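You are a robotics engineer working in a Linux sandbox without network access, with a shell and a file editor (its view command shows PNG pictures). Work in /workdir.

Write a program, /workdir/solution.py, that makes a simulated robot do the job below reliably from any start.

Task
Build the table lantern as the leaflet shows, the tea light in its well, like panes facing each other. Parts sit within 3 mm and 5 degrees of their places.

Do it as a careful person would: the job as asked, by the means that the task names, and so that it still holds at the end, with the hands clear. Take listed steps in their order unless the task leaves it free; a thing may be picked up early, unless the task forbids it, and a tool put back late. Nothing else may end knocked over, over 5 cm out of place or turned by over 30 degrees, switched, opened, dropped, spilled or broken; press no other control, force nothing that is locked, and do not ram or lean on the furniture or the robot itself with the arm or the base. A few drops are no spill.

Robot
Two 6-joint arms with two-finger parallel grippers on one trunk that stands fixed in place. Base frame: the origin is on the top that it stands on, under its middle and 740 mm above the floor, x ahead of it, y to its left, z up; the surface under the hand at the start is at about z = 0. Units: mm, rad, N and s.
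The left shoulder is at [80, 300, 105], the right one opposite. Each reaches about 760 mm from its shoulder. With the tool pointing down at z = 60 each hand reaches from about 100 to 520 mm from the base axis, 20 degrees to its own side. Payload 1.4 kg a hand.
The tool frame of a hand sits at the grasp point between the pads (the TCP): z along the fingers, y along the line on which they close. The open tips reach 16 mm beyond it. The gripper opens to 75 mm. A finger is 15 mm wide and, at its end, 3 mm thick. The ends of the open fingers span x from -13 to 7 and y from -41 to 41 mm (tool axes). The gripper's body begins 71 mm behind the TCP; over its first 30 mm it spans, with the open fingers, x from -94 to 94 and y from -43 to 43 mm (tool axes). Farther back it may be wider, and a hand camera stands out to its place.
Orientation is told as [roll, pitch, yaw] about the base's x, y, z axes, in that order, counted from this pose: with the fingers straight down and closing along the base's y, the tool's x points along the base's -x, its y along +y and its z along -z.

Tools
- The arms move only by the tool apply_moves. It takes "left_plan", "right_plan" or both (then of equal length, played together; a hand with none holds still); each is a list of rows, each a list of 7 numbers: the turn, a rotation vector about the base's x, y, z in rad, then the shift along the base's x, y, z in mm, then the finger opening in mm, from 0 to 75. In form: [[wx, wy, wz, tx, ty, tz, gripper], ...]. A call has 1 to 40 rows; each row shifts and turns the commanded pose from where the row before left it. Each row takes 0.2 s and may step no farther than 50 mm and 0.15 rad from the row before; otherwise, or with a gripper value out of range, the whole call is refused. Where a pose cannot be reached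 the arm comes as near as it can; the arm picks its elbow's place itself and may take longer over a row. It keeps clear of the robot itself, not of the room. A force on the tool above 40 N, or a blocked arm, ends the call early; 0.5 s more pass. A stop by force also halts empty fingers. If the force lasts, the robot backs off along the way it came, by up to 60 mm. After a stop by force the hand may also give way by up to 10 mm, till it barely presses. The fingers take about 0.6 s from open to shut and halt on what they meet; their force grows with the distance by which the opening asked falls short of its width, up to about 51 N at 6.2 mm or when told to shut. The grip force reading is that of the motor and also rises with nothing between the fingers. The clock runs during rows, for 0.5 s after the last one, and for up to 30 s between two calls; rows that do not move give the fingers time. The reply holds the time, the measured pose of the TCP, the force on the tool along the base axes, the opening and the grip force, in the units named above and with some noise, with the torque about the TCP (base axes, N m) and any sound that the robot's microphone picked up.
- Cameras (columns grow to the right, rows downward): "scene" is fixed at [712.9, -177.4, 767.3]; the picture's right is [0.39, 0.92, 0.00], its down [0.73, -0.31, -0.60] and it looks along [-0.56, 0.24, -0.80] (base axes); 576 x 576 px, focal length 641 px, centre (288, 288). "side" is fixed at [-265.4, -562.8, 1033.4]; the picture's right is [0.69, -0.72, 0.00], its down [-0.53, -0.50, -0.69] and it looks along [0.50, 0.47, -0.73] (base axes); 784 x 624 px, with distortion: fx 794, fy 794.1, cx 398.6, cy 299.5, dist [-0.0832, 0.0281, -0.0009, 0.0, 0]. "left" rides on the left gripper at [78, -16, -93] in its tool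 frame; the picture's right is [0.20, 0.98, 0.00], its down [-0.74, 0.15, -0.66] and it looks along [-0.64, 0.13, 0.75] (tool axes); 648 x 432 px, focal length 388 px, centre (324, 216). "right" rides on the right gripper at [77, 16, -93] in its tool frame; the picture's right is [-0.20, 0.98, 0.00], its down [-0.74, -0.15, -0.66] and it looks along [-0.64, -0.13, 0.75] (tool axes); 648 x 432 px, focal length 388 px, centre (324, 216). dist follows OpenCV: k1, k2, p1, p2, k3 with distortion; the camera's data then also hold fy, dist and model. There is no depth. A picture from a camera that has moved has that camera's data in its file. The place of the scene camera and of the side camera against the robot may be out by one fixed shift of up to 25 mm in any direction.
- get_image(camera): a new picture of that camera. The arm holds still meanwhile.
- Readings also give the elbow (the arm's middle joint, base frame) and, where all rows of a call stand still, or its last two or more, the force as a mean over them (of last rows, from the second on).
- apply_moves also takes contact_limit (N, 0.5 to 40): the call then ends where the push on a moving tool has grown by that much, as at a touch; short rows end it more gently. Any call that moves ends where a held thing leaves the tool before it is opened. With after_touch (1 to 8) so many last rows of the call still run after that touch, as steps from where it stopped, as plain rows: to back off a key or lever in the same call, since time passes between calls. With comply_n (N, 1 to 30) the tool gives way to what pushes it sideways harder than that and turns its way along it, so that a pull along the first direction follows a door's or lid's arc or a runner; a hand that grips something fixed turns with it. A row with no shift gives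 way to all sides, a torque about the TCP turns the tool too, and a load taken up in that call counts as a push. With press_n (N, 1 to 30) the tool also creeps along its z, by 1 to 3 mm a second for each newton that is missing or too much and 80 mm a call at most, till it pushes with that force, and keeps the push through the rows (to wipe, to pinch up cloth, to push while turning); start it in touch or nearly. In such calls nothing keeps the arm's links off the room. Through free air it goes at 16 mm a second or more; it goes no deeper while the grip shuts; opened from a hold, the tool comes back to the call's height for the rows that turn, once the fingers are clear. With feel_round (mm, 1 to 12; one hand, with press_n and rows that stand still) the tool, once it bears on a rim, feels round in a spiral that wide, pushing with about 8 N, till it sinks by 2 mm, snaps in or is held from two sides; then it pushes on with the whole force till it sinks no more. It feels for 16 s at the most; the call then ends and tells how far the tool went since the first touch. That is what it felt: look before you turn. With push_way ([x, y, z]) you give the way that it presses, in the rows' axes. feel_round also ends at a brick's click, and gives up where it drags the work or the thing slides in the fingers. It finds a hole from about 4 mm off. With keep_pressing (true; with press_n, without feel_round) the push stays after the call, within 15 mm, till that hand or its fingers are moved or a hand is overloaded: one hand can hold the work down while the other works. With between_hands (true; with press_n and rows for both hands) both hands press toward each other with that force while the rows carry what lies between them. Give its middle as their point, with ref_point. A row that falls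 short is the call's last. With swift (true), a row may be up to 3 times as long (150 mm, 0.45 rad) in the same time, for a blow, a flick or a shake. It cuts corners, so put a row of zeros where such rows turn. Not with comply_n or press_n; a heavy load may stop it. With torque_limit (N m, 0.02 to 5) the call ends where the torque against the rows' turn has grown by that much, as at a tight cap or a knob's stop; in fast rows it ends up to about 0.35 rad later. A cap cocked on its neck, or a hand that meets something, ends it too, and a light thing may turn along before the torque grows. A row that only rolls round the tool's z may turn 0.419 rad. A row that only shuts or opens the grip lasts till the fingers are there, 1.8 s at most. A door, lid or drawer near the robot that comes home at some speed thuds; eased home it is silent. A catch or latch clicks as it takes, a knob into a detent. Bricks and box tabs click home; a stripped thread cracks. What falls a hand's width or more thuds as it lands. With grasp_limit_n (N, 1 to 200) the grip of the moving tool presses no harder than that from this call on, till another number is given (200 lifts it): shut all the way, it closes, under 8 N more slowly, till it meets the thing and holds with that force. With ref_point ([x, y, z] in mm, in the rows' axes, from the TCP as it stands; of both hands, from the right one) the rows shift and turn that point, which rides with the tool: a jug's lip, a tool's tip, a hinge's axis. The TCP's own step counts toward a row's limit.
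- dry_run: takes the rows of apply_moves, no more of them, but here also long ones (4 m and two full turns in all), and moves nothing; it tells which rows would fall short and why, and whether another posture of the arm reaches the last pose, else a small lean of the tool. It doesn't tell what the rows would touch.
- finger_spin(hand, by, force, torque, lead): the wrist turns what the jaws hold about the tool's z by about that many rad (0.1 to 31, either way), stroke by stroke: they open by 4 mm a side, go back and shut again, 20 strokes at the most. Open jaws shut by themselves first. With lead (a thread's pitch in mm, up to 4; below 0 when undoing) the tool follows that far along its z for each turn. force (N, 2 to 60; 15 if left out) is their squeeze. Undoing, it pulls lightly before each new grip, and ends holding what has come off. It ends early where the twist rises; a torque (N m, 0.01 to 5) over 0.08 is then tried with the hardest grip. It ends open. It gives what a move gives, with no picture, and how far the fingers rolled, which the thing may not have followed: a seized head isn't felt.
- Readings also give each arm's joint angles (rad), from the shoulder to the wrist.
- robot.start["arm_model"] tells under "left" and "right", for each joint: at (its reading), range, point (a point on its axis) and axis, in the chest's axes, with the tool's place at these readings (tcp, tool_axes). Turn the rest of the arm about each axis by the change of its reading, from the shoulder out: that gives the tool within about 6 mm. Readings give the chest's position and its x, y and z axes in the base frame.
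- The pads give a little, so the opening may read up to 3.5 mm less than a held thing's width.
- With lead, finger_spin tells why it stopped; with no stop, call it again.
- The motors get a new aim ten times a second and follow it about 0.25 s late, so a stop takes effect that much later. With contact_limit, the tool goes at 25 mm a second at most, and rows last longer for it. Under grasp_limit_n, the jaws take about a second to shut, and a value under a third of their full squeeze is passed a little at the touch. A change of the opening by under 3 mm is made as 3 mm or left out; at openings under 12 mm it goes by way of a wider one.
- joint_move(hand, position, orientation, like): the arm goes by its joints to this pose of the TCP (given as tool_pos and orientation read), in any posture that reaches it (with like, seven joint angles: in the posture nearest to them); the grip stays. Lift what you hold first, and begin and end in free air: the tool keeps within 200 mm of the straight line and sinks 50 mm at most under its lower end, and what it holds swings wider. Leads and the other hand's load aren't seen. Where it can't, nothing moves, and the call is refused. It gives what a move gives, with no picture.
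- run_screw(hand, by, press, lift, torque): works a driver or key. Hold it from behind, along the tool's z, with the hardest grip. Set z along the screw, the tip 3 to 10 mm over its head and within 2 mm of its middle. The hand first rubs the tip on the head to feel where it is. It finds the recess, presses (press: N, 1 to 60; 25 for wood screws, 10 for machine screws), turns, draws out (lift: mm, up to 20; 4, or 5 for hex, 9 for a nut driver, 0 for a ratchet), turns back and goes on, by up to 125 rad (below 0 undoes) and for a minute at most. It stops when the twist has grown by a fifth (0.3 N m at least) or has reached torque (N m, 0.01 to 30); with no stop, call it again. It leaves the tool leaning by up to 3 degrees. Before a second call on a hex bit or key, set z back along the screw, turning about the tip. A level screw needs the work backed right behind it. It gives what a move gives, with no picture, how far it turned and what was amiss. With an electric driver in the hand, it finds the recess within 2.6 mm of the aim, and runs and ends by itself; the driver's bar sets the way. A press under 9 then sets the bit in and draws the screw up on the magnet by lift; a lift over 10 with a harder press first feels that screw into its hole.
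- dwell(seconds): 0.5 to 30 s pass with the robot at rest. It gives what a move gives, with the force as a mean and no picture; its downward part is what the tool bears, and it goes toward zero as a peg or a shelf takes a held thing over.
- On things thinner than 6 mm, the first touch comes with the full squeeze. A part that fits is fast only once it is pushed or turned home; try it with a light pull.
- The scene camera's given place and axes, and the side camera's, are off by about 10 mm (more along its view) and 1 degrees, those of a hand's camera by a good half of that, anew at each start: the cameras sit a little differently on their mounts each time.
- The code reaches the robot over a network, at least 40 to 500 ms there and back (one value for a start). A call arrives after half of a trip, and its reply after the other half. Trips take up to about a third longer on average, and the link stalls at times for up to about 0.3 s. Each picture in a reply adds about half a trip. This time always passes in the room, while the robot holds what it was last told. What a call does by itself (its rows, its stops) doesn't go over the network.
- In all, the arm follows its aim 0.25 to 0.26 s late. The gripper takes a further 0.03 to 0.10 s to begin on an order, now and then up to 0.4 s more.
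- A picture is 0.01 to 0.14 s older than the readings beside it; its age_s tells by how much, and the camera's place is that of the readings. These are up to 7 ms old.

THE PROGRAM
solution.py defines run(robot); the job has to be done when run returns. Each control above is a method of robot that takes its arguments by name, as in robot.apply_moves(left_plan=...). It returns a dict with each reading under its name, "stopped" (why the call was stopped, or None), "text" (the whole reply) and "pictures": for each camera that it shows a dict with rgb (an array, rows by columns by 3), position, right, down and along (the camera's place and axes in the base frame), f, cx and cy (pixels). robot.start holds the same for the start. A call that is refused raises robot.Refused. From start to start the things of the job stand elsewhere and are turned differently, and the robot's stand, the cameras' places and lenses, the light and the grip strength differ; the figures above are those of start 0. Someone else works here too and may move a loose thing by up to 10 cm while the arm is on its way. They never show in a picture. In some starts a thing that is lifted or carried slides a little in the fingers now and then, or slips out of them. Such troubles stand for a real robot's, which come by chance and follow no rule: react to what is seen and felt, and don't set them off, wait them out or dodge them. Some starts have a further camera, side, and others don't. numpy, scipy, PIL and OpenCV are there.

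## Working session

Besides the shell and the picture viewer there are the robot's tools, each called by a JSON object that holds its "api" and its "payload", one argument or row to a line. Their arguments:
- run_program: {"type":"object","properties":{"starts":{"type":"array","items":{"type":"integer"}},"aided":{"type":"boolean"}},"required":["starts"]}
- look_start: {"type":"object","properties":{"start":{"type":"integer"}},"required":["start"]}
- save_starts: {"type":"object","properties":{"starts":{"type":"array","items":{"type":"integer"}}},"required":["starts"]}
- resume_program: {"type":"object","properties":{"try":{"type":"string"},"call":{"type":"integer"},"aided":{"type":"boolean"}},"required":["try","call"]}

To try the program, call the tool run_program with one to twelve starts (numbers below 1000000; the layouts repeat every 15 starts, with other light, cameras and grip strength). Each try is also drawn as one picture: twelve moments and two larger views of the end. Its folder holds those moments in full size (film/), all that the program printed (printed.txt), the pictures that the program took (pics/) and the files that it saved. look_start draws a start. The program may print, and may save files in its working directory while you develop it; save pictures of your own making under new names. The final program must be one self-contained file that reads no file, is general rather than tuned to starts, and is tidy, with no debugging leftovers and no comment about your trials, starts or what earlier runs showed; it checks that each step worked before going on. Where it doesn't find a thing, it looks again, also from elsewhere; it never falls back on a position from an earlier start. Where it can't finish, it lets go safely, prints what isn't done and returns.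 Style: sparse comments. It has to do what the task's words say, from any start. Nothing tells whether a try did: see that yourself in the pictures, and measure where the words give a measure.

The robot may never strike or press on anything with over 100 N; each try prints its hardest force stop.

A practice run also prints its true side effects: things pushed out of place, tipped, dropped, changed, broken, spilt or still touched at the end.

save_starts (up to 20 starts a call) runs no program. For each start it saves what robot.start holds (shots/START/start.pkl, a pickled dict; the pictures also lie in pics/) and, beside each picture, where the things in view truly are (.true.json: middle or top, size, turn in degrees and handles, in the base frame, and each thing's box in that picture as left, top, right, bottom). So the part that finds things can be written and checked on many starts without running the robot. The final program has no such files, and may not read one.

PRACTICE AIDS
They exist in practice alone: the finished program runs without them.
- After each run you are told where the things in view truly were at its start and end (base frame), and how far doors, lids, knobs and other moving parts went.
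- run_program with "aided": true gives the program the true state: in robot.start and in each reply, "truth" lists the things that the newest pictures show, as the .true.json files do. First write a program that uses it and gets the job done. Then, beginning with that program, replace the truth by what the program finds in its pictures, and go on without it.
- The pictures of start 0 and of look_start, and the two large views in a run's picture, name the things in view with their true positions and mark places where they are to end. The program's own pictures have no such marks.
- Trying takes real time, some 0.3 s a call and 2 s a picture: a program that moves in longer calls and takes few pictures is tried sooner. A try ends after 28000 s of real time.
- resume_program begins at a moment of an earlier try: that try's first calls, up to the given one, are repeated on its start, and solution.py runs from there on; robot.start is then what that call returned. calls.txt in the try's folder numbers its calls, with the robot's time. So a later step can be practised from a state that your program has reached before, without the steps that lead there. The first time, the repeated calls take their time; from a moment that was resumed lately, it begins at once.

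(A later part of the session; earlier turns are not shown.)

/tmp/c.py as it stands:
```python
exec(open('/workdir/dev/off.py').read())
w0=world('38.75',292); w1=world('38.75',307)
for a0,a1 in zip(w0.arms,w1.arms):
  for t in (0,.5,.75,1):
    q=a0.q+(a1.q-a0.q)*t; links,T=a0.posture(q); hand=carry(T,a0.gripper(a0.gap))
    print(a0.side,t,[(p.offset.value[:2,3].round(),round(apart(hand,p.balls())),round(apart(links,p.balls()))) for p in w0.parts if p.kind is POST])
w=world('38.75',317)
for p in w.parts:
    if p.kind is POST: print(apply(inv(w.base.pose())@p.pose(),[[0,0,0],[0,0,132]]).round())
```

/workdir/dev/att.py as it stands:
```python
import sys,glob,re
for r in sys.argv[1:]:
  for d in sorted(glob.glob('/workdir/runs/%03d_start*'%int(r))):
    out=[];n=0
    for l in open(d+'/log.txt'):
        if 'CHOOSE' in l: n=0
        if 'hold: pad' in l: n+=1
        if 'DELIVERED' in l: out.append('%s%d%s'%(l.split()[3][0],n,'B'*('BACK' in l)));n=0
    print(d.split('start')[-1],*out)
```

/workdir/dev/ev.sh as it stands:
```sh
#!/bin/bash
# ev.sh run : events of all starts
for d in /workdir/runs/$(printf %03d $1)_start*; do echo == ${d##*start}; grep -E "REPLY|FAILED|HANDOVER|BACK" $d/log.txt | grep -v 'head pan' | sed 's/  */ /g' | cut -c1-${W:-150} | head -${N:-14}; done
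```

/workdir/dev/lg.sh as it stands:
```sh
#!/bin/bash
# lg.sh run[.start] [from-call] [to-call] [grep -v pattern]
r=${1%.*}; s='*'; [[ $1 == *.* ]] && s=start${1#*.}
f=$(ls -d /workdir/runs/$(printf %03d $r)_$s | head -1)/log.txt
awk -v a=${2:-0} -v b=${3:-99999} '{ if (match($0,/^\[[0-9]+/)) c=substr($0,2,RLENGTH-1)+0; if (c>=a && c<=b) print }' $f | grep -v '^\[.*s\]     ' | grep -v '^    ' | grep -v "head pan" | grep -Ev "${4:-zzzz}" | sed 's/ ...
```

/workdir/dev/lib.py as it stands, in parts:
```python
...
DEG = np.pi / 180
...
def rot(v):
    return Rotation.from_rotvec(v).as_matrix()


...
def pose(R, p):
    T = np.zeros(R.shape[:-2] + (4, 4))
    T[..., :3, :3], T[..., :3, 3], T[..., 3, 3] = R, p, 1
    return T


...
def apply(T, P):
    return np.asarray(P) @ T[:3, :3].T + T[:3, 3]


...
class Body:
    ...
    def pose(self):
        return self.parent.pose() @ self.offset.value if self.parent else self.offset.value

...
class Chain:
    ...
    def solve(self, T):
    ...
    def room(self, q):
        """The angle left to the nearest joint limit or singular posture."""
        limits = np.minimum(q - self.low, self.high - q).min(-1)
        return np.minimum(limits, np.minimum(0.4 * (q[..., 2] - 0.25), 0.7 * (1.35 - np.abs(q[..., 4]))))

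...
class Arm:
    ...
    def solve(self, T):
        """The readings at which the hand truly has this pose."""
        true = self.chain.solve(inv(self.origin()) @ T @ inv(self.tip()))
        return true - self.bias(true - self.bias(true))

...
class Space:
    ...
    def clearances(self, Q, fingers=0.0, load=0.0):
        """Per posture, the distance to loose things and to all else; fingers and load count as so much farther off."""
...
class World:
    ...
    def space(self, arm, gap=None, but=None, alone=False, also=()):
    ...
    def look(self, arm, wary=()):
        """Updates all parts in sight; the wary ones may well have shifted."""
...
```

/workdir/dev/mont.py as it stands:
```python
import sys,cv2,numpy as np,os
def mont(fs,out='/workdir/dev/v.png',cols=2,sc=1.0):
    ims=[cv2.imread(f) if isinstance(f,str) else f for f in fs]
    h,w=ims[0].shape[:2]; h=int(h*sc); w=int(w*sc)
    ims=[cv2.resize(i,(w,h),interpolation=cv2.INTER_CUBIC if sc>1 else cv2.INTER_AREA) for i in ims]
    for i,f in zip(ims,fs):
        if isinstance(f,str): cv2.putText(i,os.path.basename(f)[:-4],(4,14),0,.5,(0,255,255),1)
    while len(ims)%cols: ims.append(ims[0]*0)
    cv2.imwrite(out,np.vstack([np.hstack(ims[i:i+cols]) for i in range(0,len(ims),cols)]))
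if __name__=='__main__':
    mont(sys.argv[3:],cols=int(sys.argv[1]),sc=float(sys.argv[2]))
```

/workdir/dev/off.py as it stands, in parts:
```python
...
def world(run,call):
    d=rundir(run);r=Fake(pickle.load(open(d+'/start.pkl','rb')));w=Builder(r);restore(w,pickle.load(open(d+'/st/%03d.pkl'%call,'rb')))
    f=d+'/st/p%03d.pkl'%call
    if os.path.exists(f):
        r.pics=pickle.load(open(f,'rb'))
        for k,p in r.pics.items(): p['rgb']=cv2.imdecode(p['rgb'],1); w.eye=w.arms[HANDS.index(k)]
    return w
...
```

```bash
cd /workdir/dev && sed -i "s/'38.75',292/'37.68',168/; s/'38.75',307/'37.68',176/; s/'38.75',317/'37.68',191/; s/(0,.5,.75,1)/(0,1)/" /tmp/c.py && python3 /tmp/c.py | sed 's/array//g'; W=170 ./lg.sh 37.68 168 177 'look'; D=/tmp/dumps/037_start68/ov; python3 mont.py 3 0.45 $D/167.jpg $D/176.jpg $D/191.jpg
```

```text
left 0 [(([35.,  0.]), -2, 91), (([52., 52.]), 75, 150), (([-52.,  52.]), 104, 177), (([ 32., -32.]), 164, 227)]
left 1 [(([35.,  0.]), -3, 79), (([52., 52.]), 70, 140), (([-52.,  52.]), 98, 169), (([ 32., -32.]), 159, 221)]
right 0 [(([35.,  0.]), 145, 217), (([52., 52.]), 150, 209), (([-52.,  52.]), 247, 297), (([ 32., -32.]), 352, 397)]
right 1 [(([35.,  0.]), 145, 217), (([52., 52.]), 150, 209), (([-52.,  52.]), 247, 297), (([ 32., -32.]), 352, 397)]
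[[ 52. -52.   9.]
 [ 52. -52. 141.]]
[[ 52.  52.   9.]
 [ 52.  52. 141.]]
[[ -55.  -52.   37.]
 [-186.  -64.   38.]]
[[-162.   16.   11.]
 [-162.   16.  143.]]
[168 284s] hold: pad [-0.8 0 89.7] up in tool [-24.9 -0 ]
[169 287s] glide left z 119.0 err [-0.1 0.1 -0.9] [0 0.2 -0.1] lead [-3 -13 -12 5 -7 2] F [0.2, 0.1, -1.6] gap 17.4
[170 288s] glide left z 115.2 err [0.1 -1 1.2] [-0.1 0 -0.1] lead [-2 -15 10 -5 -8 -4] F [2.3, -2.8, 1.4] gap 17.4
[171 289s] glide left z 111.2 err [-0.5 0.2 0.9] [-0.1 0 0.2] lead [-1 -12 9 -7 -7 -0] F [2.9, -3.5, 0.8] gap 17.4
[172 291s] glide left z 107.7 err [-0.1 0.1 1.5] [-0 -0.1 -0 ] lead [0 8 13 -11 -1 3] F [-0.1, 0.8, 1.9] gap 17.4
[173 292s] glide left z 105.3 err [0.1 -0.4 1.9] [-0 -0 -0] lead [0 7 18 -17 3 2] F [2.2, -2.7, 3.9] gap 17.4
[174 293s] glide left z 104.9 err [0.2 -0.4 1.6] [-0.1 -0.1 -0 ] lead [1 6 13 -11 3 0] F [2.1, -4.0, 4.7] gap 17.4
[175 294s] glide left z 104.7 err [0.2 -0.4 1.3] [-0.1 -0.1 -0 ] lead [-1 6 15 -13 5 0] F [-2.1, 1.7, 0.1] gap 17.4
[177 294s] hold: pad [-0.7 0 89.6] up in tool [-24.9 -0 ]
[177 294s] INSERTED [0.2 -0.2] low 0
```

View /workdir/dev/v.png

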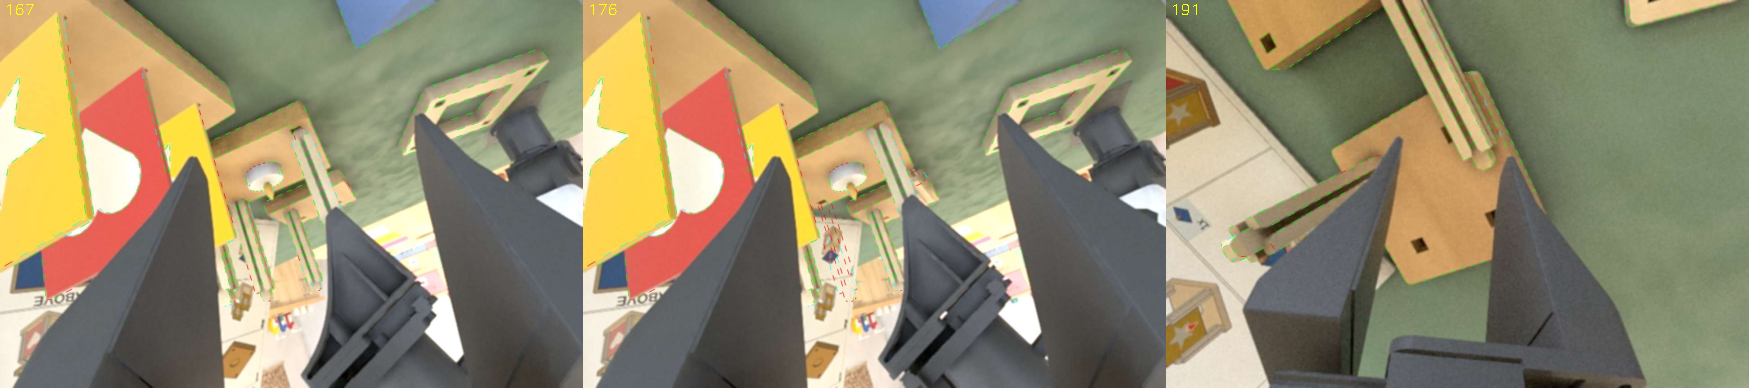

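{"api": "run_program", "payload": {
  "starts": [88,89,90,92,93,94,96,97,98,99,100,101]
}}

```text
start 88: the program ran to its end; ended at 827 s after 523 calls; force stops 0; side effects: none; picture: runs/041_start88/film.png
truly, at the start (base frame, mm): lantern base middle [327.0, 38.0, 10.0], turned -85.0 degrees; grooved post middle [360.0, 227.0, 77.0], turned -87.0 degrees; grooved post middle [363.0, 163.0, 77.0], turned -87.0 degrees; grooved post middle [427.0, 166.0, 77.0], turned -87.0 degrees; grooved post middle [424.0, 230.0, 77.0], turned -87.0 degrees; star pane middle [393.0, -106.0, 64.0], turned -9.0 degrees; heart pane middle [386.0, -150.0, 64.0], turned -9.0 degrees; star pane middle [379.0, -195.0, 64.0], turned -9.0 degrees; heart pane middle [372.0, -239.0, 64.0], turned -9.0 degrees; battery tea light middle [168.0, 39.0, 19.0], turned -94.0 degrees; top frame middle [232.0, 208.0, 8.0], turned -94.0 degrees; lantern roof middle [173.0, -148.0, 28.0], turned -116.0 degrees; post holder middle [393.0, 197.0, 11.0], turned -87.0 degrees; pane holder middle [382.0, -173.0, 12.0], turned -99.0 degrees; leaflet middle [587.0, 51.0, 133.0], turned -89.0 degrees
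truly, at the end (base frame, mm): lantern base middle [327.0, 38.0, 10.0], turned -85.0 degrees; grooved post middle [384.0, -9.0, 75.0], turned -174.0 degrees; grooved post middle [281.0, -18.0, 75.0], turned -175.0 degrees; grooved post middle [271.0, 86.0, 75.0], turned -174.0 degrees; grooved post middle [374.0, 95.0, 75.0], turned -175.0 degrees; star pane middle [276.0, 33.0, 74.0], turned 95.0 degrees; heart pane middle [332.0, -14.0, 74.0], turned 5.0 degrees; star pane middle [379.0, 43.0, 74.0], turned -85.0 degrees; battery tea light middle [328.0, 38.0, 34.0], turned -88.0 degrees; top frame middle [327.0, 38.0, 138.0], turned 5.0 degrees; lantern roof middle [327.0, 39.0, 166.0], turned -85.0 degrees; post holder middle [393.0, 197.0, 11.0], turned -87.0 degrees; pane holder middle [382.0, -173.0, 12.0], turned -99.0 degrees
The lantern is built.
rt 1191

start 89: the program ran to its end; ended at 823 s after 531 calls; force stops 0; side effects: none; picture: runs/041_start89/film.png
truly, at the start (base frame, mm): lantern base middle [366.0, -28.0, 10.0], turned -93.0 degrees; grooved post middle [404.0, 205.0, 77.0], turned -74.0 degrees; grooved post middle [422.0, 144.0, 77.0], turned -74.0 degrees; grooved post middle [484.0, 161.0, 77.0], turned -74.0 degrees; grooved post middle [466.0, 223.0, 77.0], turned -74.0 degrees; star pane middle [442.0, -199.0, 64.0], turned 2.0 degrees; heart pane middle [444.0, -245.0, 64.0], turned 2.0 degrees; star pane middle [445.0, -291.0, 64.0], turned 2.0 degrees; heart pane middle [446.0, -337.0, 64.0], turned 2.0 degrees; battery tea light middle [192.0, -77.0, 19.0], turned -72.0 degrees; top frame middle [232.0, 155.0, 8.0], turned -116.0 degrees; lantern roof middle [209.0, -215.0, 28.0], turned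 -109.0 degrees; pane holder middle [444.0, -267.0, 12.0], turned -88.0 degrees; post holder middle [444.0, 183.0, 11.0], turned -74.0 degrees; leaflet middle [654.0, -43.0, 133.0], turned -90.0 degrees
truly, at the end (base frame, mm): lantern base middle [366.0, -28.0, 10.0], turned -93.0 degrees; grooved post middle [415.0, -83.0, 75.0], turned -93.0 degrees; grooved post middle [421.0, 21.0, 75.0], turned -94.0 degrees; grooved post middle [317.0, 27.0, 75.0], turned 177.0 degrees; grooved post middle [311.0, -77.0, 75.0], turned 177.0 degrees; star pane middle [362.0, -79.0, 74.0], turned -3.0 degrees; heart pane middle [417.0, -31.0, 74.0], turned 86.0 degrees; star pane middle [369.0, 24.0, 74.0], turned -3.0 degrees; heart pane middle [314.0, -25.0, 74.0], turned 86.0 degrees; battery tea light middle [366.0, -28.0, 34.0], turned -91.0 degrees; top frame middle [366.0, -28.0, 138.0], turned -93.0 degrees; lantern roof middle [366.0, -28.0, 166.0], turned 177.0 degrees; pane holder middle [444.0, -267.0, 12.0], turned -88.0 degrees; post holder middle [444.0, 183.0, 11.0], turned -74.0 degrees
The lantern is built.
rt 1229

start 90: the program ran to its end; ended at 660 s after 508 calls; force stops 0; side effects: none; picture: runs/041_start90/film.png
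truly, at the start (base frame, mm): lantern base middle [350.0, -18.0, 10.0], turned -121.0 degrees; grooved post middle [365.0, 222.0, 77.0], turned -77.0 degrees; grooved post middle [379.0, 159.0, 77.0], turned -77.0 degrees; grooved post middle [441.0, 173.0, 77.0], turned -77.0 degrees; grooved post middle [427.0, 236.0, 77.0], turned -77.0 degrees; star pane middle [404.0, -169.0, 64.0], turned -11.0 degrees; heart pane middle [395.0, -213.0, 64.0], turned -11.0 degrees; star pane middle [386.0, -257.0, 64.0], turned -11.0 degrees; heart pane middle [378.0, -302.0, 64.0], turned -11.0 degrees; battery tea light middle [211.0, -5.0, 19.0], turned -97.0 degrees; top frame middle [232.0, 208.0, 8.0], turned -104.0 degrees; lantern roof middle [202.0, -226.0, 28.0], turned -89.0 degrees; post holder middle [403.0, 198.0, 11.0], turned -77.0 degrees; pane holder middle [391.0, -235.0, 12.0], turned -101.0 degrees; leaflet middle [591.0, 22.0, 133.0], turned -89.0 degrees
truly, at the end (base frame, mm): lantern base middle [350.0, -18.0, 10.0], turned -121.0 degrees; grooved post middle [367.0, -90.0, 75.0], turned -121.0 degrees; grooved post middle [422.0, -1.0, 75.0], turned -121.0 degrees; grooved post middle [333.0, 53.0, 75.0], turned -121.0 degrees; grooved post middle [279.0, -35.0, 75.0], turned -122.0 degrees; star pane middle [306.0, 9.0, 74.0], turned 59.0 degrees; heart pane middle [439.0, -130.0, 19.0], turned -11.0 degrees; star pane middle [394.0, -46.0, 74.0], turned 58.0 degrees; heart pane middle [376.0, 27.0, 74.0], turned 149.0 degrees; battery tea light middle [351.0, -18.0, 34.0], turned 133.0 degrees; top frame middle [232.0, 208.0, 8.0], turned -104.0 degrees; lantern roof middle [202.0, -226.0, 28.0], turned -89.0 degrees; pane holder middle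 [391.0, -235.0, 12.0], turned -101.0 degrees; post holder middle [403.0, 198.0, 11.0], turned -77.0 degrees
Setback: the left arm stopped: stopped in row 7 (left hand): the held thing left the tool; the commanded pose is now the measured one.
Setback: no hold takes the heart pane to its seat.
Setback: no hold takes the heart pane to its seat.
Setback: no hold takes the heart pane to its seat.
Setback: no hold takes the heart pane to its seat.
Setback: no hold takes the heart pane to its seat.
Setback: no hold takes the heart pane to its seat.
Setback: no hold takes the heart pane to its seat.
Setback: no hold takes the heart pane to its seat.
Setback: no hold takes the heart pane to its seat.
Setback: no hold takes the heart pane to its seat.
Setback: no hold takes the heart pane to its seat.
Setback: no hold takes the heart pane to its seat.
Setback: no hold takes the heart pane to its seat.
<run_path>.Failed: no hold takes the heart pane to its seat
Not in place: heart pane, top frame, roof
rt 971

start 92: the program ran to its end; ended at 785 s after 617 calls; force stops 0; side effects: none; picture: runs/041_start92/film.png
truly, at the start (base frame, mm): lantern base middle [332.0, 10.0, 10.0], turned -68.0 degrees; grooved post middle [364.0, 260.0, 77.0], turned -88.0 degrees; grooved post middle [366.0, 196.0, 77.0], turned -88.0 degrees; grooved post middle [430.0, 198.0, 77.0], turned -88.0 degrees; grooved post middle [428.0, 262.0, 77.0], turned -88.0 degrees; star pane middle [413.0, -167.0, 64.0], turned -9.0 degrees; heart pane middle [406.0, -211.0, 64.0], turned -9.0 degrees; star pane middle [398.0, -256.0, 64.0], turned -9.0 degrees; heart pane middle [391.0, -300.0, 64.0], turned -9.0 degrees; battery tea light middle [199.0, -18.0, 19.0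], turned -90.0 degrees; top frame middle [106.0, 122.0, 8.0], turned -96.0 degrees; lantern roof middle [188.0, -180.0, 28.0], turned -60.0 degrees; post holder middle [397.0, 229.0, 11.0], turned -88.0 degrees; pane holder middle [402.0, -234.0, 12.0], turned -99.0 degrees; leaflet middle [607.0, -17.0, 133.0], turned -93.0 degrees
truly, at the end (base frame, mm): lantern base middle [332.0, 10.0, 10.0], turned -68.0 degrees; grooved post middle [399.0, -19.0, 75.0], turned -158.0 degrees; grooved post middle [303.0, -58.0, 75.0], turned -157.0 degrees; grooved post middle [264.0, 39.0, 75.0], turned -158.0 degrees; grooved post middle [360.0, 78.0, 75.0], turned -158.0 degrees; star pane middle [350.0, -38.0, 74.0], turned 22.0 degrees; heart pane middle [283.0, -10.0, 74.0], turned 112.0 degrees; star pane middle [312.0, 58.0, 74.0], turned 22.0 degrees; heart pane middle [380.0, 29.0, 74.0], turned 112.0 degrees; battery tea light middle [332.0, 11.0, 34.0], turned -91.0 degrees; top frame middle [331.0, 10.0, 138.0], turned -158.0 degrees; lantern roof middle [331.0, 10.0, 166.0], turned -68.0 degrees; pane holder middle [402.0, -234.0, 12.0], turned -99.0 degrees; post holder middle [397.0, 229.0, 11.0], turned -88.0 degrees
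The lantern is built.
rt 1234

start 93: the program ran to its end; ended at 748 s after 548 calls; force stops 0; side effects: none; picture: runs/041_start93/film.png
truly, at the start (base frame, mm): lantern base middle [329.0, 26.0, 10.0], turned -87.0 degrees; grooved post middle [356.0, 239.0, 77.0], turned -82.0 degrees; grooved post middle [365.0, 175.0, 77.0], turned -82.0 degrees; grooved post middle [428.0, 184.0, 77.0], turned -82.0 degrees; grooved post middle [419.0, 248.0, 77.0], turned -82.0 degrees; star pane middle [391.0, -113.0, 64.0], turned -1.0 degrees; heart pane middle [390.0, -158.0, 64.0], turned -1.0 degrees; star pane middle [389.0, -203.0, 64.0], turned -1.0 degrees; heart pane middle [388.0, -248.0, 64.0], turned -1.0 degrees; battery tea light middle [161.0, 7.0, 19.0], turned -81.0 degrees; top frame middle [158.0, 144.0, 8.0], turned -99.0 degrees; lantern roof middle [103.0, -115.0, 28.0], turned -98.0 degrees; pane holder middle [390.0, -180.0, 12.0], turned -91.0 degrees; post holder middle [392.0, 212.0, 11.0], turned -82.0 degrees; leaflet middle [610.0, 102.0, 133.0], turned -92.0 degrees
truly, at the end (base frame, mm): lantern base middle [329.0, 26.0, 10.0], turned -87.0 degrees; grooved post middle [383.0, -23.0, 75.0], turned -177.0 degrees; grooved post middle [280.0, -29.0, 75.0], turned -178.0 degrees; grooved post middle [274.0, 75.0, 75.0], turned -87.0 degrees; grooved post middle [378.0, 81.0, 75.0], turned -87.0 degrees; star pane middle [331.0, -26.0, 74.0], turned 3.0 degrees; heart pane middle [278.0, 23.0, 74.0], turned 93.0 degrees; heart pane middle [381.0, 28.0, 74.0], turned 93.0 degrees; battery tea light middle [328.0, 26.0, 34.0], turned -169.0 degrees; top frame middle [329.0, 26.0, 138.0], turned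 -87.0 degrees; lantern roof middle [329.0, 26.0, 166.0], turned 3.0 degrees; post holder middle [392.0, 212.0, 11.0], turned -82.0 degrees; pane holder middle [389.0, -180.0, 12.0], turned -91.0 degrees; leaflet middle [610.0, 102.0, 133.0], turned -92.0 degrees
Setback: the left arm stopped: stopped in row 6 (left hand): the held thing left the tool; the commanded pose is now the measured one.
The lantern is built.
rt 1126

start 94: the program ran to its end; ended at 654 s after 514 calls; force stops 0; side effects: none; picture: runs/041_start94/film.png
truly, at the start (base frame, mm): lantern base middle [380.0, -17.0, 10.0], turned -88.0 degrees; grooved post middle [415.0, 210.0, 77.0], turned -84.0 degrees; grooved post middle [421.0, 146.0, 77.0], turned -84.0 degrees; grooved post middle [485.0, 152.0, 77.0], turned -84.0 degrees; grooved post middle [478.0, 216.0, 77.0], turned -84.0 degrees; star pane middle [456.0, -130.0, 64.0], turned -2.0 degrees; heart pane middle [455.0, -175.0, 64.0], turned -2.0 degrees; star pane middle [453.0, -220.0, 64.0], turned -2.0 degrees; heart pane middle [452.0, -265.0, 64.0], turned -2.0 degrees; battery tea light middle [267.0, -127.0, 19.0], turned -99.0 degrees; top frame middle [273.0, 209.0, 8.0], turned -91.0 degrees; lantern roof middle [145.0, -134.0, 28.0], turned -125.0 degrees; pane holder middle [454.0, -198.0, 12.0], turned -92.0 degrees; post holder middle [450.0, 181.0, 11.0], turned -84.0 degrees; leaflet middle [640.0, 115.0, 133.0], turned -91.0 degrees
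truly, at the end (base frame, mm): lantern base middle [380.0, -17.0, 10.0], turned -88.0 degrees; grooved post middle [434.0, -68.0, 75.0], turned -178.0 degrees; grooved post middle [330.0, -71.0, 75.0], turned -178.0 degrees; grooved post middle [327.0, 33.0, 75.0], turned -88.0 degrees; grooved post middle [431.0, 36.0, 75.0], turned -88.0 degrees; star pane middle [381.0, -69.0, 74.0], turned 2.0 degrees; heart pane middle [329.0, -19.0, 74.0], turned 91.0 degrees; star pane middle [379.0, 35.0, 74.0], turned 2.0 degrees; heart pane middle [432.0, -15.0, 74.0], turned 92.0 degrees; battery tea light middle [381.0, -17.0, 34.0], turned -80.0 degrees; top frame middle [380.0, -18.0, 138.0], turned -88.0 degrees; lantern roof middle [380.0, -18.0, 166.0], turned -88.0 degrees; pane holder middle [454.0, -198.0, 12.0], turned -92.0 degrees; post holder middle [449.0, 181.0, 11.0], turned -84.0 degrees; leaflet middle [640.0, 115.0, 133.0], turned -91.0 degrees
The lantern is built.
rt 1027

start 96: the program ran to its end; ended at 957 s after 557 calls; force stops 0; side effects: none; picture: runs/041_start96/film.png
truly, at the start (base frame, mm): lantern base middle [314.0, -5.0, 10.0], turned -99.0 degrees; grooved post middle [384.0, 247.0, 77.0], turned -80.0 degrees; grooved post middle [395.0, 184.0, 77.0], turned -80.0 degrees; grooved post middle [458.0, 196.0, 77.0], turned -80.0 degrees; grooved post middle [447.0, 259.0, 77.0], turned -80.0 degrees; star pane middle [407.0, -145.0, 64.0], turned 1.0 degrees; heart pane middle [408.0, -192.0, 64.0], turned 1.0 degrees; star pane middle [408.0, -238.0, 64.0], turned 1.0 degrees; heart pane middle [409.0, -282.0, 64.0], turned 1.0 degrees; battery tea light middle [157.0, 48.0, 19.0], turned -89.0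 degrees; top frame middle [244.0, 182.0, 8.0], turned -110.0 degrees; lantern roof middle [198.0, -206.0, 28.0], turned -70.0 degrees; pane holder middle [408.0, -212.0, 12.0], turned -89.0 degrees; post holder middle [421.0, 221.0, 11.0], turned -80.0 degrees; leaflet middle [590.0, -95.0, 133.0], turned -92.0 degrees
truly, at the end (base frame, mm): lantern base middle [315.0, -5.0, 10.0], turned -99.0 degrees; grooved post middle [357.0, -65.0, 75.0], turned -99.0 degrees; grooved post middle [374.0, 38.0, 75.0], turned -100.0 degrees; grooved post middle [271.0, 55.0, 75.0], turned 171.0 degrees; grooved post middle [254.0, -48.0, 75.0], turned 171.0 degrees; star pane middle [263.0, 4.0, 74.0], turned 80.0 degrees; heart pane middle [305.0, -56.0, 74.0], turned -9.0 degrees; star pane middle [366.0, -13.0, 74.0], turned 81.0 degrees; heart pane middle [322.0, 47.0, 74.0], turned -9.0 degrees; battery tea light middle [314.0, -6.0, 34.0], turned -159.0 degrees; top frame middle [314.0, -5.0, 138.0], turned -9.0 degrees; lantern roof middle [314.0, -6.0, 166.0], turned -9.0 degrees; post holder middle [421.0, 221.0, 11.0], turned -80.0 degrees; pane holder middle [408.0, -212.0, 12.0], turned -89.0 degrees; leaflet middle [590.0, -95.0, 133.0], turned -92.0 degrees
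The lantern is built.
rt 1425

start 97: the program ran to its end; ended at 732 s after 570 calls; force stops 0; side effects: none; picture: runs/041_start97/film.png
truly, at the start (base frame, mm): lantern base middle [351.0, 23.0, 10.0], turned -70.0 degrees; grooved post middle [349.0, 261.0, 77.0], turned -86.0 degrees; grooved post middle [353.0, 197.0, 77.0], turned -86.0 degrees; grooved post middle [417.0, 202.0, 77.0], turned -86.0 degrees; grooved post middle [412.0, 266.0, 77.0], turned -86.0 degrees; star pane middle [386.0, -144.0, 64.0], turned 4.0 degrees; heart pane middle [389.0, -190.0, 64.0], turned 4.0 degrees; star pane middle [392.0, -232.0, 64.0], turned 4.0 degrees; heart pane middle [396.0, -281.0, 64.0], turned 4.0 degrees; battery tea light middle [210.0, -96.0, 19.0], turned -86.0 degrees; top frame middle [212.0, 224.0, 8.0], turned -103.0 degrees; lantern roof middle [210.0, -202.0, 28.0], turned -83.0 degrees; pane holder middle [391.0, -210.0, 12.0], turned -86.0 degrees; post holder middle [383.0, 231.0, 11.0], turned -86.0 degrees; leaflet middle [600.0, 74.0, 133.0], turned -93.0 degrees
truly, at the end (base frame, mm): lantern base middle [351.0, 23.0, 10.0], turned -70.0 degrees; grooved post middle [418.0, -9.0, 75.0], turned -160.0 degrees; grooved post middle [320.0, -44.0, 75.0], turned -160.0 degrees; grooved post middle [284.0, 54.0, 75.0], turned -160.0 degrees; grooved post middle [382.0, 89.0, 75.0], turned -160.0 degrees; star pane middle [302.0, 6.0, 74.0], turned 110.0 degrees; heart pane middle [369.0, -26.0, 74.0], turned 20.0 degrees; star pane middle [400.0, 40.0, 74.0], turned 110.0 degrees; heart pane middle [333.0, 71.0, 74.0], turned 20.0 degrees; battery tea light middle [352.0, 23.0, 34.0], turned -6.0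 degrees; top frame middle [351.0, 22.0, 138.0], turned -71.0 degrees; lantern roof middle [351.0, 23.0, 166.0], turned -70.0 degrees; post holder middle [382.0, 231.0, 11.0], turned -86.0 degrees; pane holder middle [390.0, -210.0, 12.0], turned -86.0 degrees; leaflet middle [600.0, 74.0, 133.0], turned -93.0 degrees
The lantern is built.
rt 1103

start 98: the program ran to its end; ended at 962 s after 594 calls; force stops 0; side effects: none; picture: runs/041_start98/film.png
truly, at the start (base frame, mm): lantern base middle [356.0, -6.0, 10.0], turned -102.0 degrees; grooved post middle [350.0, 223.0, 77.0], turned -98.0 degrees; grooved post middle [341.0, 159.0, 77.0], turned -98.0 degrees; grooved post middle [404.0, 150.0, 77.0], turned -98.0 degrees; grooved post middle [413.0, 214.0, 77.0], turned -98.0 degrees; star pane middle [369.0, -149.0, 64.0], turned -2.0 degrees; heart pane middle [367.0, -194.0, 64.0], turned -2.0 degrees; star pane middle [365.0, -239.0, 64.0], turned -2.0 degrees; heart pane middle [363.0, -284.0, 64.0], turned -2.0 degrees; battery tea light middle [176.0, -10.0, 19.0], turned -68.0 degrees; top frame middle [141.0, 132.0, 8.0], turned -113.0 degrees; lantern roof middle [157.0, -147.0, 28.0], turned -92.0 degrees; pane holder middle [366.0, -216.0, 12.0], turned -92.0 degrees; post holder middle [377.0, 186.0, 11.0], turned -98.0 degrees; leaflet middle [582.0, 29.0, 133.0], turned -83.0 degrees
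truly, at the end (base frame, mm): lantern base middle [356.0, -6.0, 10.0], turned -102.0 degrees; grooved post middle [396.0, -67.0, 75.0], turned -102.0 degrees; grooved post middle [417.0, 35.0, 75.0], turned -101.0 degrees; grooved post middle [316.0, 56.0, 75.0], turned -102.0 degrees; grooved post middle [294.0, -46.0, 75.0], turned 168.0 degrees; star pane middle [305.0, 5.0, 74.0], turned 79.0 degrees; heart pane middle [345.0, -57.0, 74.0], turned -12.0 degrees; star pane middle [406.0, -17.0, 74.0], turned 78.0 degrees; heart pane middle [366.0, 45.0, 74.0], turned -12.0 degrees; battery tea light middle [355.0, -6.0, 34.0], turned -69.0 degrees; top frame middle [356.0, -6.0, 138.0], turned 168.0 degrees; lantern roof middle [356.0, -5.0, 166.0], turned -12.0 degrees; pane holder middle [366.0, -217.0, 12.0], turned -92.0 degrees; post holder middle [377.0, 187.0, 11.0], turned -98.0 degrees
Setback: no free way for the right arm.
Setback: the star pane can't be seated as it is held.
The lantern is built.
rt 1427

start 99: the program ran to its end; ended at 692 s after 537 calls; force stops 0; side effects: none; picture: runs/041_start99/film.png
truly, at the start (base frame, mm): lantern base middle [345.0, 1.0, 10.0], turned -84.0 degrees; grooved post middle [413.0, 200.0, 77.0], turned -59.0 degrees; grooved post middle [446.0, 145.0, 77.0], turned -59.0 degrees; grooved post middle [501.0, 178.0, 77.0], turned -59.0 degrees; grooved post middle [468.0, 233.0, 77.0], turned -59.0 degrees; star pane middle [445.0, -142.0, 64.0], turned 7.0 degrees; heart pane middle [450.0, -187.0, 64.0], turned 7.0 degrees; star pane middle [456.0, -232.0, 64.0], turned 7.0 degrees; heart pane middle [462.0, -280.0, 64.0], turned 7.0 degrees; battery tea light middle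 [296.0, -112.0, 19.0], turned -75.0 degrees; top frame middle [287.0, 163.0, 8.0], turned -90.0 degrees; lantern roof middle [148.0, -137.0, 28.0], turned -124.0 degrees; pane holder middle [453.0, -209.0, 12.0], turned -83.0 degrees; post holder middle [457.0, 189.0, 11.0], turned -59.0 degrees; leaflet middle [660.0, -17.0, 133.0], turned -91.0 degrees
truly, at the end (base frame, mm): lantern base middle [345.0, 1.0, 10.0], turned -84.0 degrees; grooved post middle [402.0, -46.0, 75.0], turned -84.0 degrees; grooved post middle [392.0, 57.0, 75.0], turned -85.0 degrees; grooved post middle [288.0, 47.0, 75.0], turned -84.0 degrees; grooved post middle [299.0, -56.0, 75.0], turned -84.0 degrees; star pane middle [350.0, -51.0, 74.0], turned 6.0 degrees; heart pane middle [294.0, -4.0, 74.0], turned 96.0 degrees; star pane middle [340.0, 52.0, 74.0], turned 5.0 degrees; heart pane middle [397.0, 6.0, 74.0], turned 95.0 degrees; battery tea light middle [346.0, 1.0, 34.0], turned -42.0 degrees; top frame middle [345.0, 1.0, 138.0], turned -84.0 degrees; lantern roof middle [345.0, 0.0, 166.0], turned -84.0 degrees; pane holder middle [453.0, -209.0, 12.0], turned -83.0 degrees; post holder middle [457.0, 189.0, 11.0], turned -59.0 degrees
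The lantern is built.
rt 1087

start 100: the program ran to its end; ended at 936 s after 575 calls; force stops 0; side effects: none; picture: runs/041_start100/film.png
truly, at the start (base frame, mm): lantern base middle [338.0, 5.0, 10.0], turned -93.0 degrees; grooved post middle [339.0, 240.0, 77.0], turned -79.0 degrees; grooved post middle [350.0, 177.0, 77.0], turned -79.0 degrees; grooved post middle [413.0, 189.0, 77.0], turned -79.0 degrees; grooved post middle [402.0, 252.0, 77.0], turned -79.0 degrees; star pane middle [394.0, -117.0, 64.0], turned 7.0 degrees; heart pane middle [399.0, -161.0, 64.0], turned 7.0 degrees; star pane middle [404.0, -206.0, 64.0], turned 7.0 degrees; heart pane middle [410.0, -251.0, 64.0], turned 7.0 degrees; battery tea light middle [170.0, -52.0, 19.0], turned -99.0 degrees; top frame middle [149.0, 126.0, 8.0], turned -70.0 degrees; lantern roof middle [226.0, -232.0, 28.0], turned -128.0 degrees; post holder middle [376.0, 215.0, 11.0], turned -79.0 degrees; pane holder middle [402.0, -184.0, 12.0], turned -83.0 degrees; leaflet middle [607.0, -16.0, 133.0], turned -90.0 degrees
truly, at the end (base frame, mm): lantern base middle [338.0, 5.0, 10.0], turned -93.0 degrees; grooved post middle [388.0, -50.0, 75.0], turned -93.0 degrees; grooved post middle [393.0, 53.0, 75.0], turned -93.0 degrees; grooved post middle [289.0, 59.0, 75.0], turned 177.0 degrees; grooved post middle [284.0, -45.0, 75.0], turned 178.0 degrees; star pane middle [336.0, -47.0, 74.0], turned -3.0 degrees; heart pane middle [287.0, 7.0, 74.0], turned 87.0 degrees; star pane middle [342.0, 57.0, 74.0], turned -3.0 degrees; heart pane middle [391.0, 2.0, 74.0], turned 87.0 degrees; battery tea light middle [339.0, 5.0, 34.0], turned -73.0 degrees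; top frame middle [338.0, 4.0, 138.0], turned -93.0 degrees; lantern roof middle [339.0, 5.0, 166.0], turned 177.0 degrees; post holder middle [376.0, 215.0, 11.0], turned -79.0 degrees; pane holder middle [402.0, -184.0, 12.0], turned -83.0 degrees
The lantern is built.
rt 1400

start 101: the program ran to its end; ended at 883 s after 562 calls; force stops 0; side effects: none; picture: runs/041_start101/film.png
truly, at the start (base frame, mm): lantern base middle [366.0, 49.0, 10.0], turned -89.0 degrees; grooved post middle [415.0, 234.0, 77.0], turned -78.0 degrees; grooved post middle [428.0, 172.0, 77.0], turned -78.0 degrees; grooved post middle [490.0, 185.0, 77.0], turned -78.0 degrees; grooved post middle [477.0, 247.0, 77.0], turned -78.0 degrees; star pane middle [456.0, -101.0, 64.0], turned -13.0 degrees; heart pane middle [446.0, -145.0, 64.0], turned -13.0 degrees; star pane middle [437.0, -188.0, 64.0], turned -13.0 degrees; heart pane middle [427.0, -232.0, 64.0], turned -13.0 degrees; battery tea light middle [195.0, -4.0, 19.0], turned -83.0 degrees; top frame middle [188.0, 162.0, 8.0], turned -81.0 degrees; lantern roof middle [176.0, -106.0, 28.0], turned -89.0 degrees; post holder middle [452.0, 209.0, 11.0], turned -78.0 degrees; pane holder middle [441.0, -166.0, 12.0], turned -103.0 degrees; leaflet middle [661.0, 75.0, 133.0], turned -88.0 degrees
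truly, at the end (base frame, mm): lantern base middle [366.0, 49.0, 10.0], turned -89.0 degrees; grooved post middle [419.0, -2.0, 75.0], turned -89.0 degrees; grooved post middle [417.0, 102.0, 75.0], turned -89.0 degrees; grooved post middle [313.0, 100.0, 75.0], turned -179.0 degrees; grooved post middle [315.0, -5.0, 75.0], turned -178.0 degrees; star pane middle [367.0, -3.0, 74.0], turned 2.0 degrees; heart pane middle [314.0, 48.0, 74.0], turned 91.0 degrees; star pane middle [365.0, 100.0, 74.0], turned -179.0 degrees; heart pane middle [418.0, 50.0, 74.0], turned 91.0 degrees; battery tea light middle [366.0, 48.0, 34.0], turned -93.0 degrees; top frame middle [365.0, 48.0, 138.0], turned -179.0 degrees; lantern roof middle [365.0, 49.0, 166.0], turned 1.0 degrees; post holder middle [452.0, 209.0, 11.0], turned -78.0 degrees; pane holder middle [441.0, -167.0, 12.0], turned -103.0 degrees
The lantern is built.
rt 1295
```

```bash
cd /workdir/dev && for d in /workdir/runs/041_*; do mv $d/pics /tmp/pics/$(basename $d) 2>/dev/null; done; N=5 W=130 ./ev.sh 41 | grep -v HANDOVER | head -30; python3 att.py 41; W=150 N=24 ./lg.sh 41.90 478 510 'glide|CHOOSE|FAILED in choose'
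```

```text
== 100
== 101
== 88
== 89
== 90
[478 577s] REPLY {'stopped': 'stopped in row 7 (left hand): the held thing left the tool; the commanded pose is now the measured o
[478 577s] FAILED in travel the left arm stopped: stopped in row 7 (left hand): the held thing left the tool; the commanded pose i
[507 656s] FAILED in choose no hold takes the heart pane to its seat
[507 656s] FAILED in choose no hold takes the heart pane to its seat
== 92
== 93
[445 606s] REPLY {'stopped': 'stopped in row 6 (left hand): the held thing left the tool; the commanded pose is now the measured o
[445 606s] FAILED in travel the left arm stopped: stopped in row 6 (left hand): the held thing left the tool; the commanded pose i
[449 612s] FAILED in view the left camera can't get a view
== 94
== 96
== 97
== 98
[272 454s] FAILED in travel no free way for the right arm
[275 460s] FAILED in deliver the star pane can't be seated as it is held
[304 502s] DELIVERED star pane [-4.8 -0.1 0. 1.3 -0.2 0.2] BACK
== 99
100 t4 p4 p3 p4 p11 s7 s4 h4 h4 t4 r4
101 t4 p4 p4 p3 p3 s6 s4 h3 h4 t4 r5
88 t3 p4 p3 p3 p4 s4 s4 h4 h4 t4 r5
89 t3 p4 p4 p3 p5 s4 s4 h4 h4 t4 r4
90 t4 p10 p4 p4 p4 s4 s4 h6
92 t4 p3 p9 p4 p15 s4 s3 h6 h4 t5 r4
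93 t3 p4 p4 p4 p3 s4 s4 h4 h3 t5 r4
94 t3 p4 p4 p4 p3 s4 s3 h4 h3 t4 r4
96 t3 p4 p7 p4 p4 s4 s4 h4 h6 t4 r4
97 t4 p4 p4 p7 p3 s6 s4 h4 h4 t4 r5
98 t7 p7 p3 p4 p4 s4B s4 s4 h4 h3 t4 r5
99 t4 p4 p4 p4 p4 s6 s3 h4 h4 t4 r3
[478 577s] REPLY {'stopped': 'stopped in row 7 (left hand): the held thing left the tool; the commanded pose is now the measured one'}
[478 577s] FAILED in travel the left arm stopped: stopped in row 7 (left hand): the held thing left the tool; the commanded pose is now the measured o
[480 579s] fingers left 26 -> 25.9 0.1 moved [0 0 0]
[481 581s] RECOVER heart pane lost []
[482 587s] travel left [353 421 241] q [0.38 0.07 1.05 1.64 -0.04 0.01] lead [-1 -13 14 2 0 0] rt 3.8 dt 5.5
[483 591s] travel right [292 -114 210] q [0.6 -0.21 1.47 1.55 0.11 1.81] lead [-0 -15 10 -1 -2 -0] rt 2.9 dt 4.4
[484 591s] look right roof 0.71/45; pane h 0.81/50; post 0.67/27; !heart 0.01/45 LOST: heart pane
[485 597s] travel right [351 -419 238] q [-0.39 0.05 1.07 1.62 0.01 0.04] lead [-5 3 -3 4 -4 -4] rt 3.3 dt 5.3
[486 602s] travel left [277 -122 227] q [-0.92 0.18 1.28 0.96 0.24 -1.64] lead [-7 6 4 -9 -0 -9] rt 3.3 dt 5.1
[487 603s] fingers left 75.0 -> 74.6 0.0 moved [-0.8 -0.8 -0.3]
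[488 603s] look left roof 0.96/14; base 0.83/13; pane h 0.85/40; post 0.86/11; post 0.73/31; star p 0.77/23; !heart 0.00/18 LOST: heart pane
[488 603s] travel right [351 -419 238] q [-0.39 0.05 1.06 1.62 0 0.04] lead [-5 3 -3 4 -4 -4] rt 0.0 dt 0.0
[489 607s] travel left [273 134 209] q [-0.55 -0.25 1.5 1.53 -0.11 -1.26] lead [-1 -8 10 1 -8 0] rt 2.6 dt 4.1
[490 607s] look left top fr 0.94/53; post h 0.92/41 LOST: heart pane
[490 607s] travel right [351 -419 238] q [-0.39 0.05 1.06 1.62 0 0.04] lead [-5 3 -3 4 -4 -4] rt 0.0 dt 0.0
[491 614s] travel left [264 178 212] q [-0.8 -0.28 1.51 1.63 -0.17 1.1 ] lead [-8 1 -2 7 -6 5] rt 4.0 dt 6.6
[492 614s] look left top fr 0.96/44; roof 0.58/22; base 0.84/25; post h 0.97/13; pane h 0.75/11; post 0.71/37; post 0.74/15; post 0.83/23; post 0.80/5
[492 614s] travel right [351 -419 238] q [-0.39 0.05 1.06 1.62 0 0.04] lead [-5 3 -3 4 -4 -4] rt 0.0 dt 0.0
[493 617s] travel left [104 69 205] q [-1.14 -0.24 1.48 1.62 0.16 -0.6 ] lead [-5 -3 -4 -2 3 -9] rt 2.3 dt 3.8
[494 617s] look left top fr 0.90/47; roof 0.79/16; base 0.86/10; post h 0.87/16; pane h 0.85/22; post 0.77/31; post 0.65/12; star p 0.76/16; star p 0.
[494 617s] travel right [351 -419 238] q [-0.39 0.05 1.06 1.62 0 0.04] lead [-5 3 -3 4 -4 -4] rt 0.0 dt 0.0
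[495 624s] travel left [215 -15 212] q [-1.28 -0.06 1.39 1.39 -0.14 1.61] lead [-2 10 -6 -4 -5 5] rt 4.3 dt 6.5
[496 624s] look left roof 0.64/38; pane h 0.93/11 LOST: heart pane
[496 624s] travel right [351 -419 238] q [-0.39 0.05 1.06 1.62 0 0.04] lead [-5 3 -3 4 -4 -4] rt 0.0 dt 0.0
```

View /workdir/runs/041_start90/film.png

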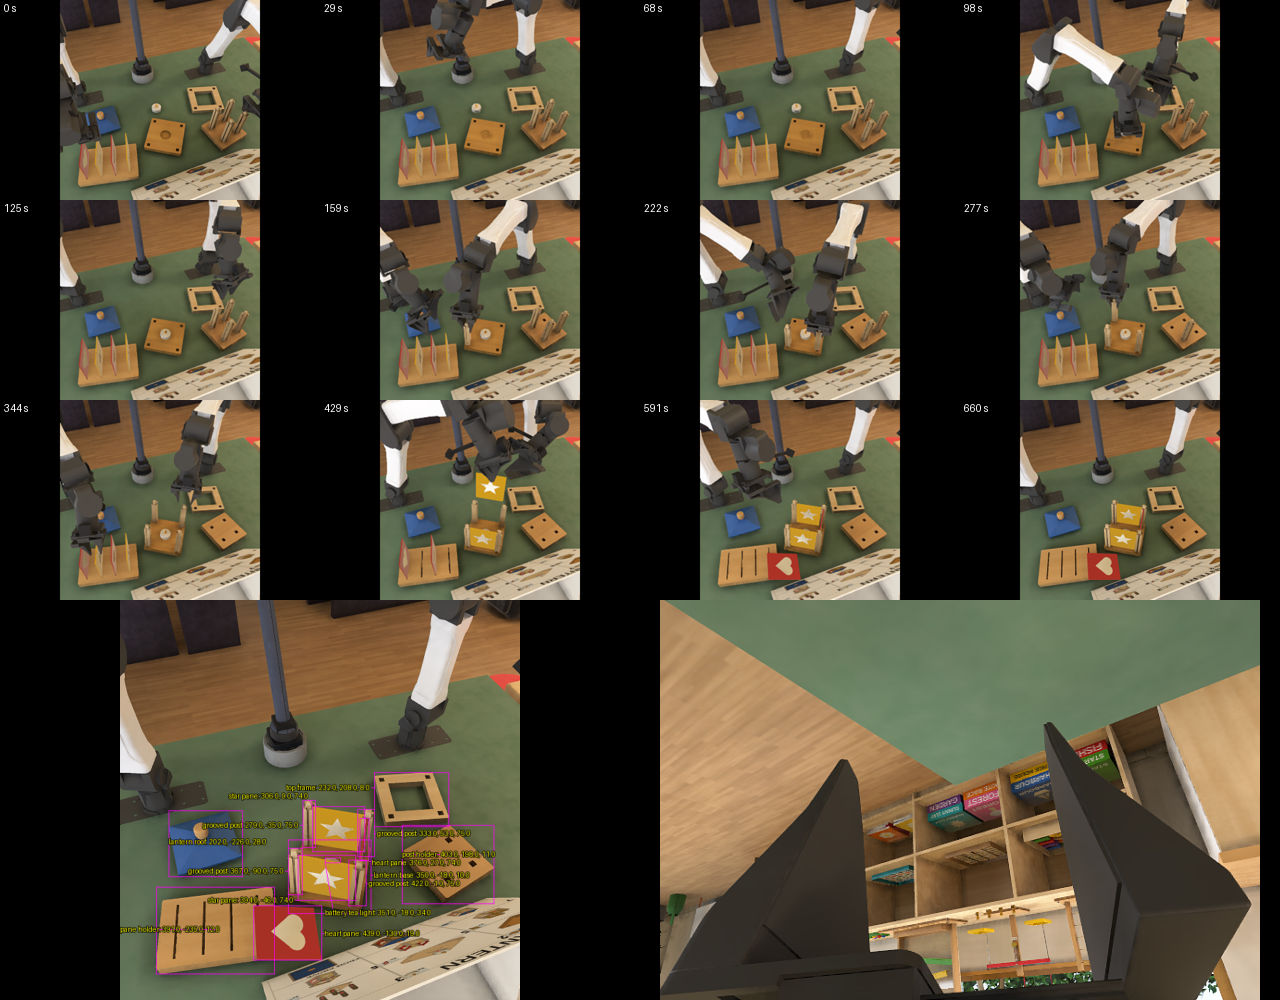

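```bash
cd /workdir/dev && W=150 N=5 ./lg.sh 41.90 505 507 'glide|CHOOSE|FAILED in choose'; sed -n 61,94p src/c_parts.py; cat > /tmp/c.py <<'EOF'
exec(open('/workdir/dev/off.py').read())
w=world('41.90',507); w.look(w.eye); w.floor=-50
p=[p for p in w.panes if not p.done][0]
print(apply(p.pose(),[[x,0,z] for x in(-46.5,46.5) for z in (0,108)]).round())
def corner(sx,top,face,flip,lean,width=50):
    c=np.array([sx*46.5,0,108*top]); inward=np.array([-sx,0,1-2*top])/2**.5; z=np.array([0,face,0.]); x=inward*flip
    R=np.c_[x,np.cross(z,x),z]@rot([0,lean*DEG,0])
    return pose(R,c+inward*width/2+z*1.5-R@[6 if flip>0 else -5,0,16])
for a in itertools.product((-1,1),(0,1),(-1,1),(-1,1),(0,)):
    T=p.pose()@corner(*a)
    if T[2,2]<0:
        print(a,[(arm.side,round(float(arm.chain.room(arm.solve(T))),2),w.space(arm,66,but=p,alone=True).clearances(arm.solve(T[None]))[0].round()) for arm in w.arms])
EOF
python3 /tmp/c.py | cut -c1-170 | sed 's/array//g'
```

```text
[505 652s] travel left [350 423 238] q [0.38 0.07 1.05 1.64 -0.04 0.01] lead [-4 4 -6 5 -9 2] rt 3.9 dt 5.7
[506 656s] travel right [301 -157 214] q [0.31 -0.28 1.56 1.48 -0.12 1.52] lead [-1 -9 5 -4 -9 4] rt 2.7 dt 3.9
[507 656s] look right roof 0.86/45; pane h 0.86/52; post 0.67/7; heart 0.84/36 
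[507 656s] RECOVER heart pane []
[507 656s] RECOVER heart pane []
        shape.solid(apply(T, rib))
        for *vectors, kind in lines:
            shape.edge(*apply(T, vectors), kind)
    return shape.done([[(-9, -9, low), (9, 9, high)], [(-5, -5, 0), (5, 5, POST_LENGTH)]])


def pane_shape(stuff, figure):
    shape = Shape(stuff)
    shape.loft([square((46, 1.5), 0), square((46, 1.5), 108)])
    for side in (-1, 1):
        outline = np.c_[figure[:, 0] * side, np.full(len(figure), 1.5 * side), figure[:, 1]]
        for a, b in zip(outline, np.roll(outline, -1, 0)):
            shape.edge(a, b, [0, side, 0], [0, side, 0], PRINT)
    return shape.done()


def star_figure():
    turns, radii = np.pi / 2 + np.arange(10) * np.pi / 5, np.tile([34.0, 14.3], 5)
    return np.c_[radii * np.cos(turns), 56.4 + radii * np.sin(turns)]


def heart_figure():
    turns = np.linspace(-32, 151, 10) * DEG
    lobe = np.c_[14.85 + 17 * np.cos(turns), 66.6 + 17 * np.sin(turns)]
    return np.vstack([[0, 25.0], lobe, lobe[-2::-1] * [-1, 1]])


def light_shape():
    shape = Shape("white")
    shape.loft([circle(19, 0.3), circle(19, 16.5)])
    shape.loft([circle(r, z, 12) for r, z in ((3.3, 18), (4.6, 23), (3.5, 30), (1, 36))], stuff="yellow", foot=False)
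    return shape.done()


look right roof 0.85/45; pane h 0.85/52; post 0.66/7; heart  0.83/36 
[[ 474. -189.   37.]
 [ 494.  -89.   -1.]
 [ 383. -170.   37.]
 [ 403.  -71.   -1.]]
(-1, 0, -1, -1, 0) [('left', -0.87, ([ -20., -262.])), ('right', 0.04, ([-10.,  13.]))]
(-1, 0, -1, 1, 0) [('left', -0.1, ([-20., -31.])), ('right', -0.04, ([-29., -13.]))]
(-1, 1, -1, -1, 0) [('left', -0.1, ([-24., -31.])), ('right', -1.1, ([ -24., -331.]))]
(-1, 1, -1, 1, 0) [('left', -0.1, ([-36., -31.])), ('right', -0.27, ([-40., -82.]))]
(1, 0, -1, -1, 0) [('left', -0.1, ([-20., -31.])), ('right', 0.06, ([-18.,  17.]))]
(1, 0, -1, 1, 0) [('left', -0.1, ([-20., -31.])), ('right', -1.07, ([ -20., -322.]))]
(1, 1, -1, -1, 0) [('left', -0.1, ([-20., -31.])), ('right', 0.02, ([-20.,  -7.]))]
(1, 1, -1, 1, 0) [('left', -0.81, ([ -22., -242.])), ('right', 0.03, ([-22.,  -7.]))]
```

```bash
cd /workdir/dev && grep -A8 "fingers right 0.0" ../runs/041_start99/log.txt | grep -m2 -E "fingers|look" | cut -c1-100; grep -m1 "CHOOSE star" ../runs/041_start99/log.txt; grep -A30 -m1 "CHOOSE star" ../runs/041_start99/log.txt | grep -m1 hold
```

```text
[38 75s] fingers right 0.0 -> 36.0 19.0 moved [ 0.1 -0.1 -0. ]
[40 77s] look right roof 0.90/12; base 0.97/41; pane h 0.92/37; tea li 0.78/26; star p 0.71/11; hear
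[237 308s] CHOOSE star pane right pad [27.  0. 89.] lean 48 seat [ 0. 52. 20.] rt 0.6
[249 327s]   hold: pad [26.7  0.  89.8] up in tool [-47.7  -0. ]
```

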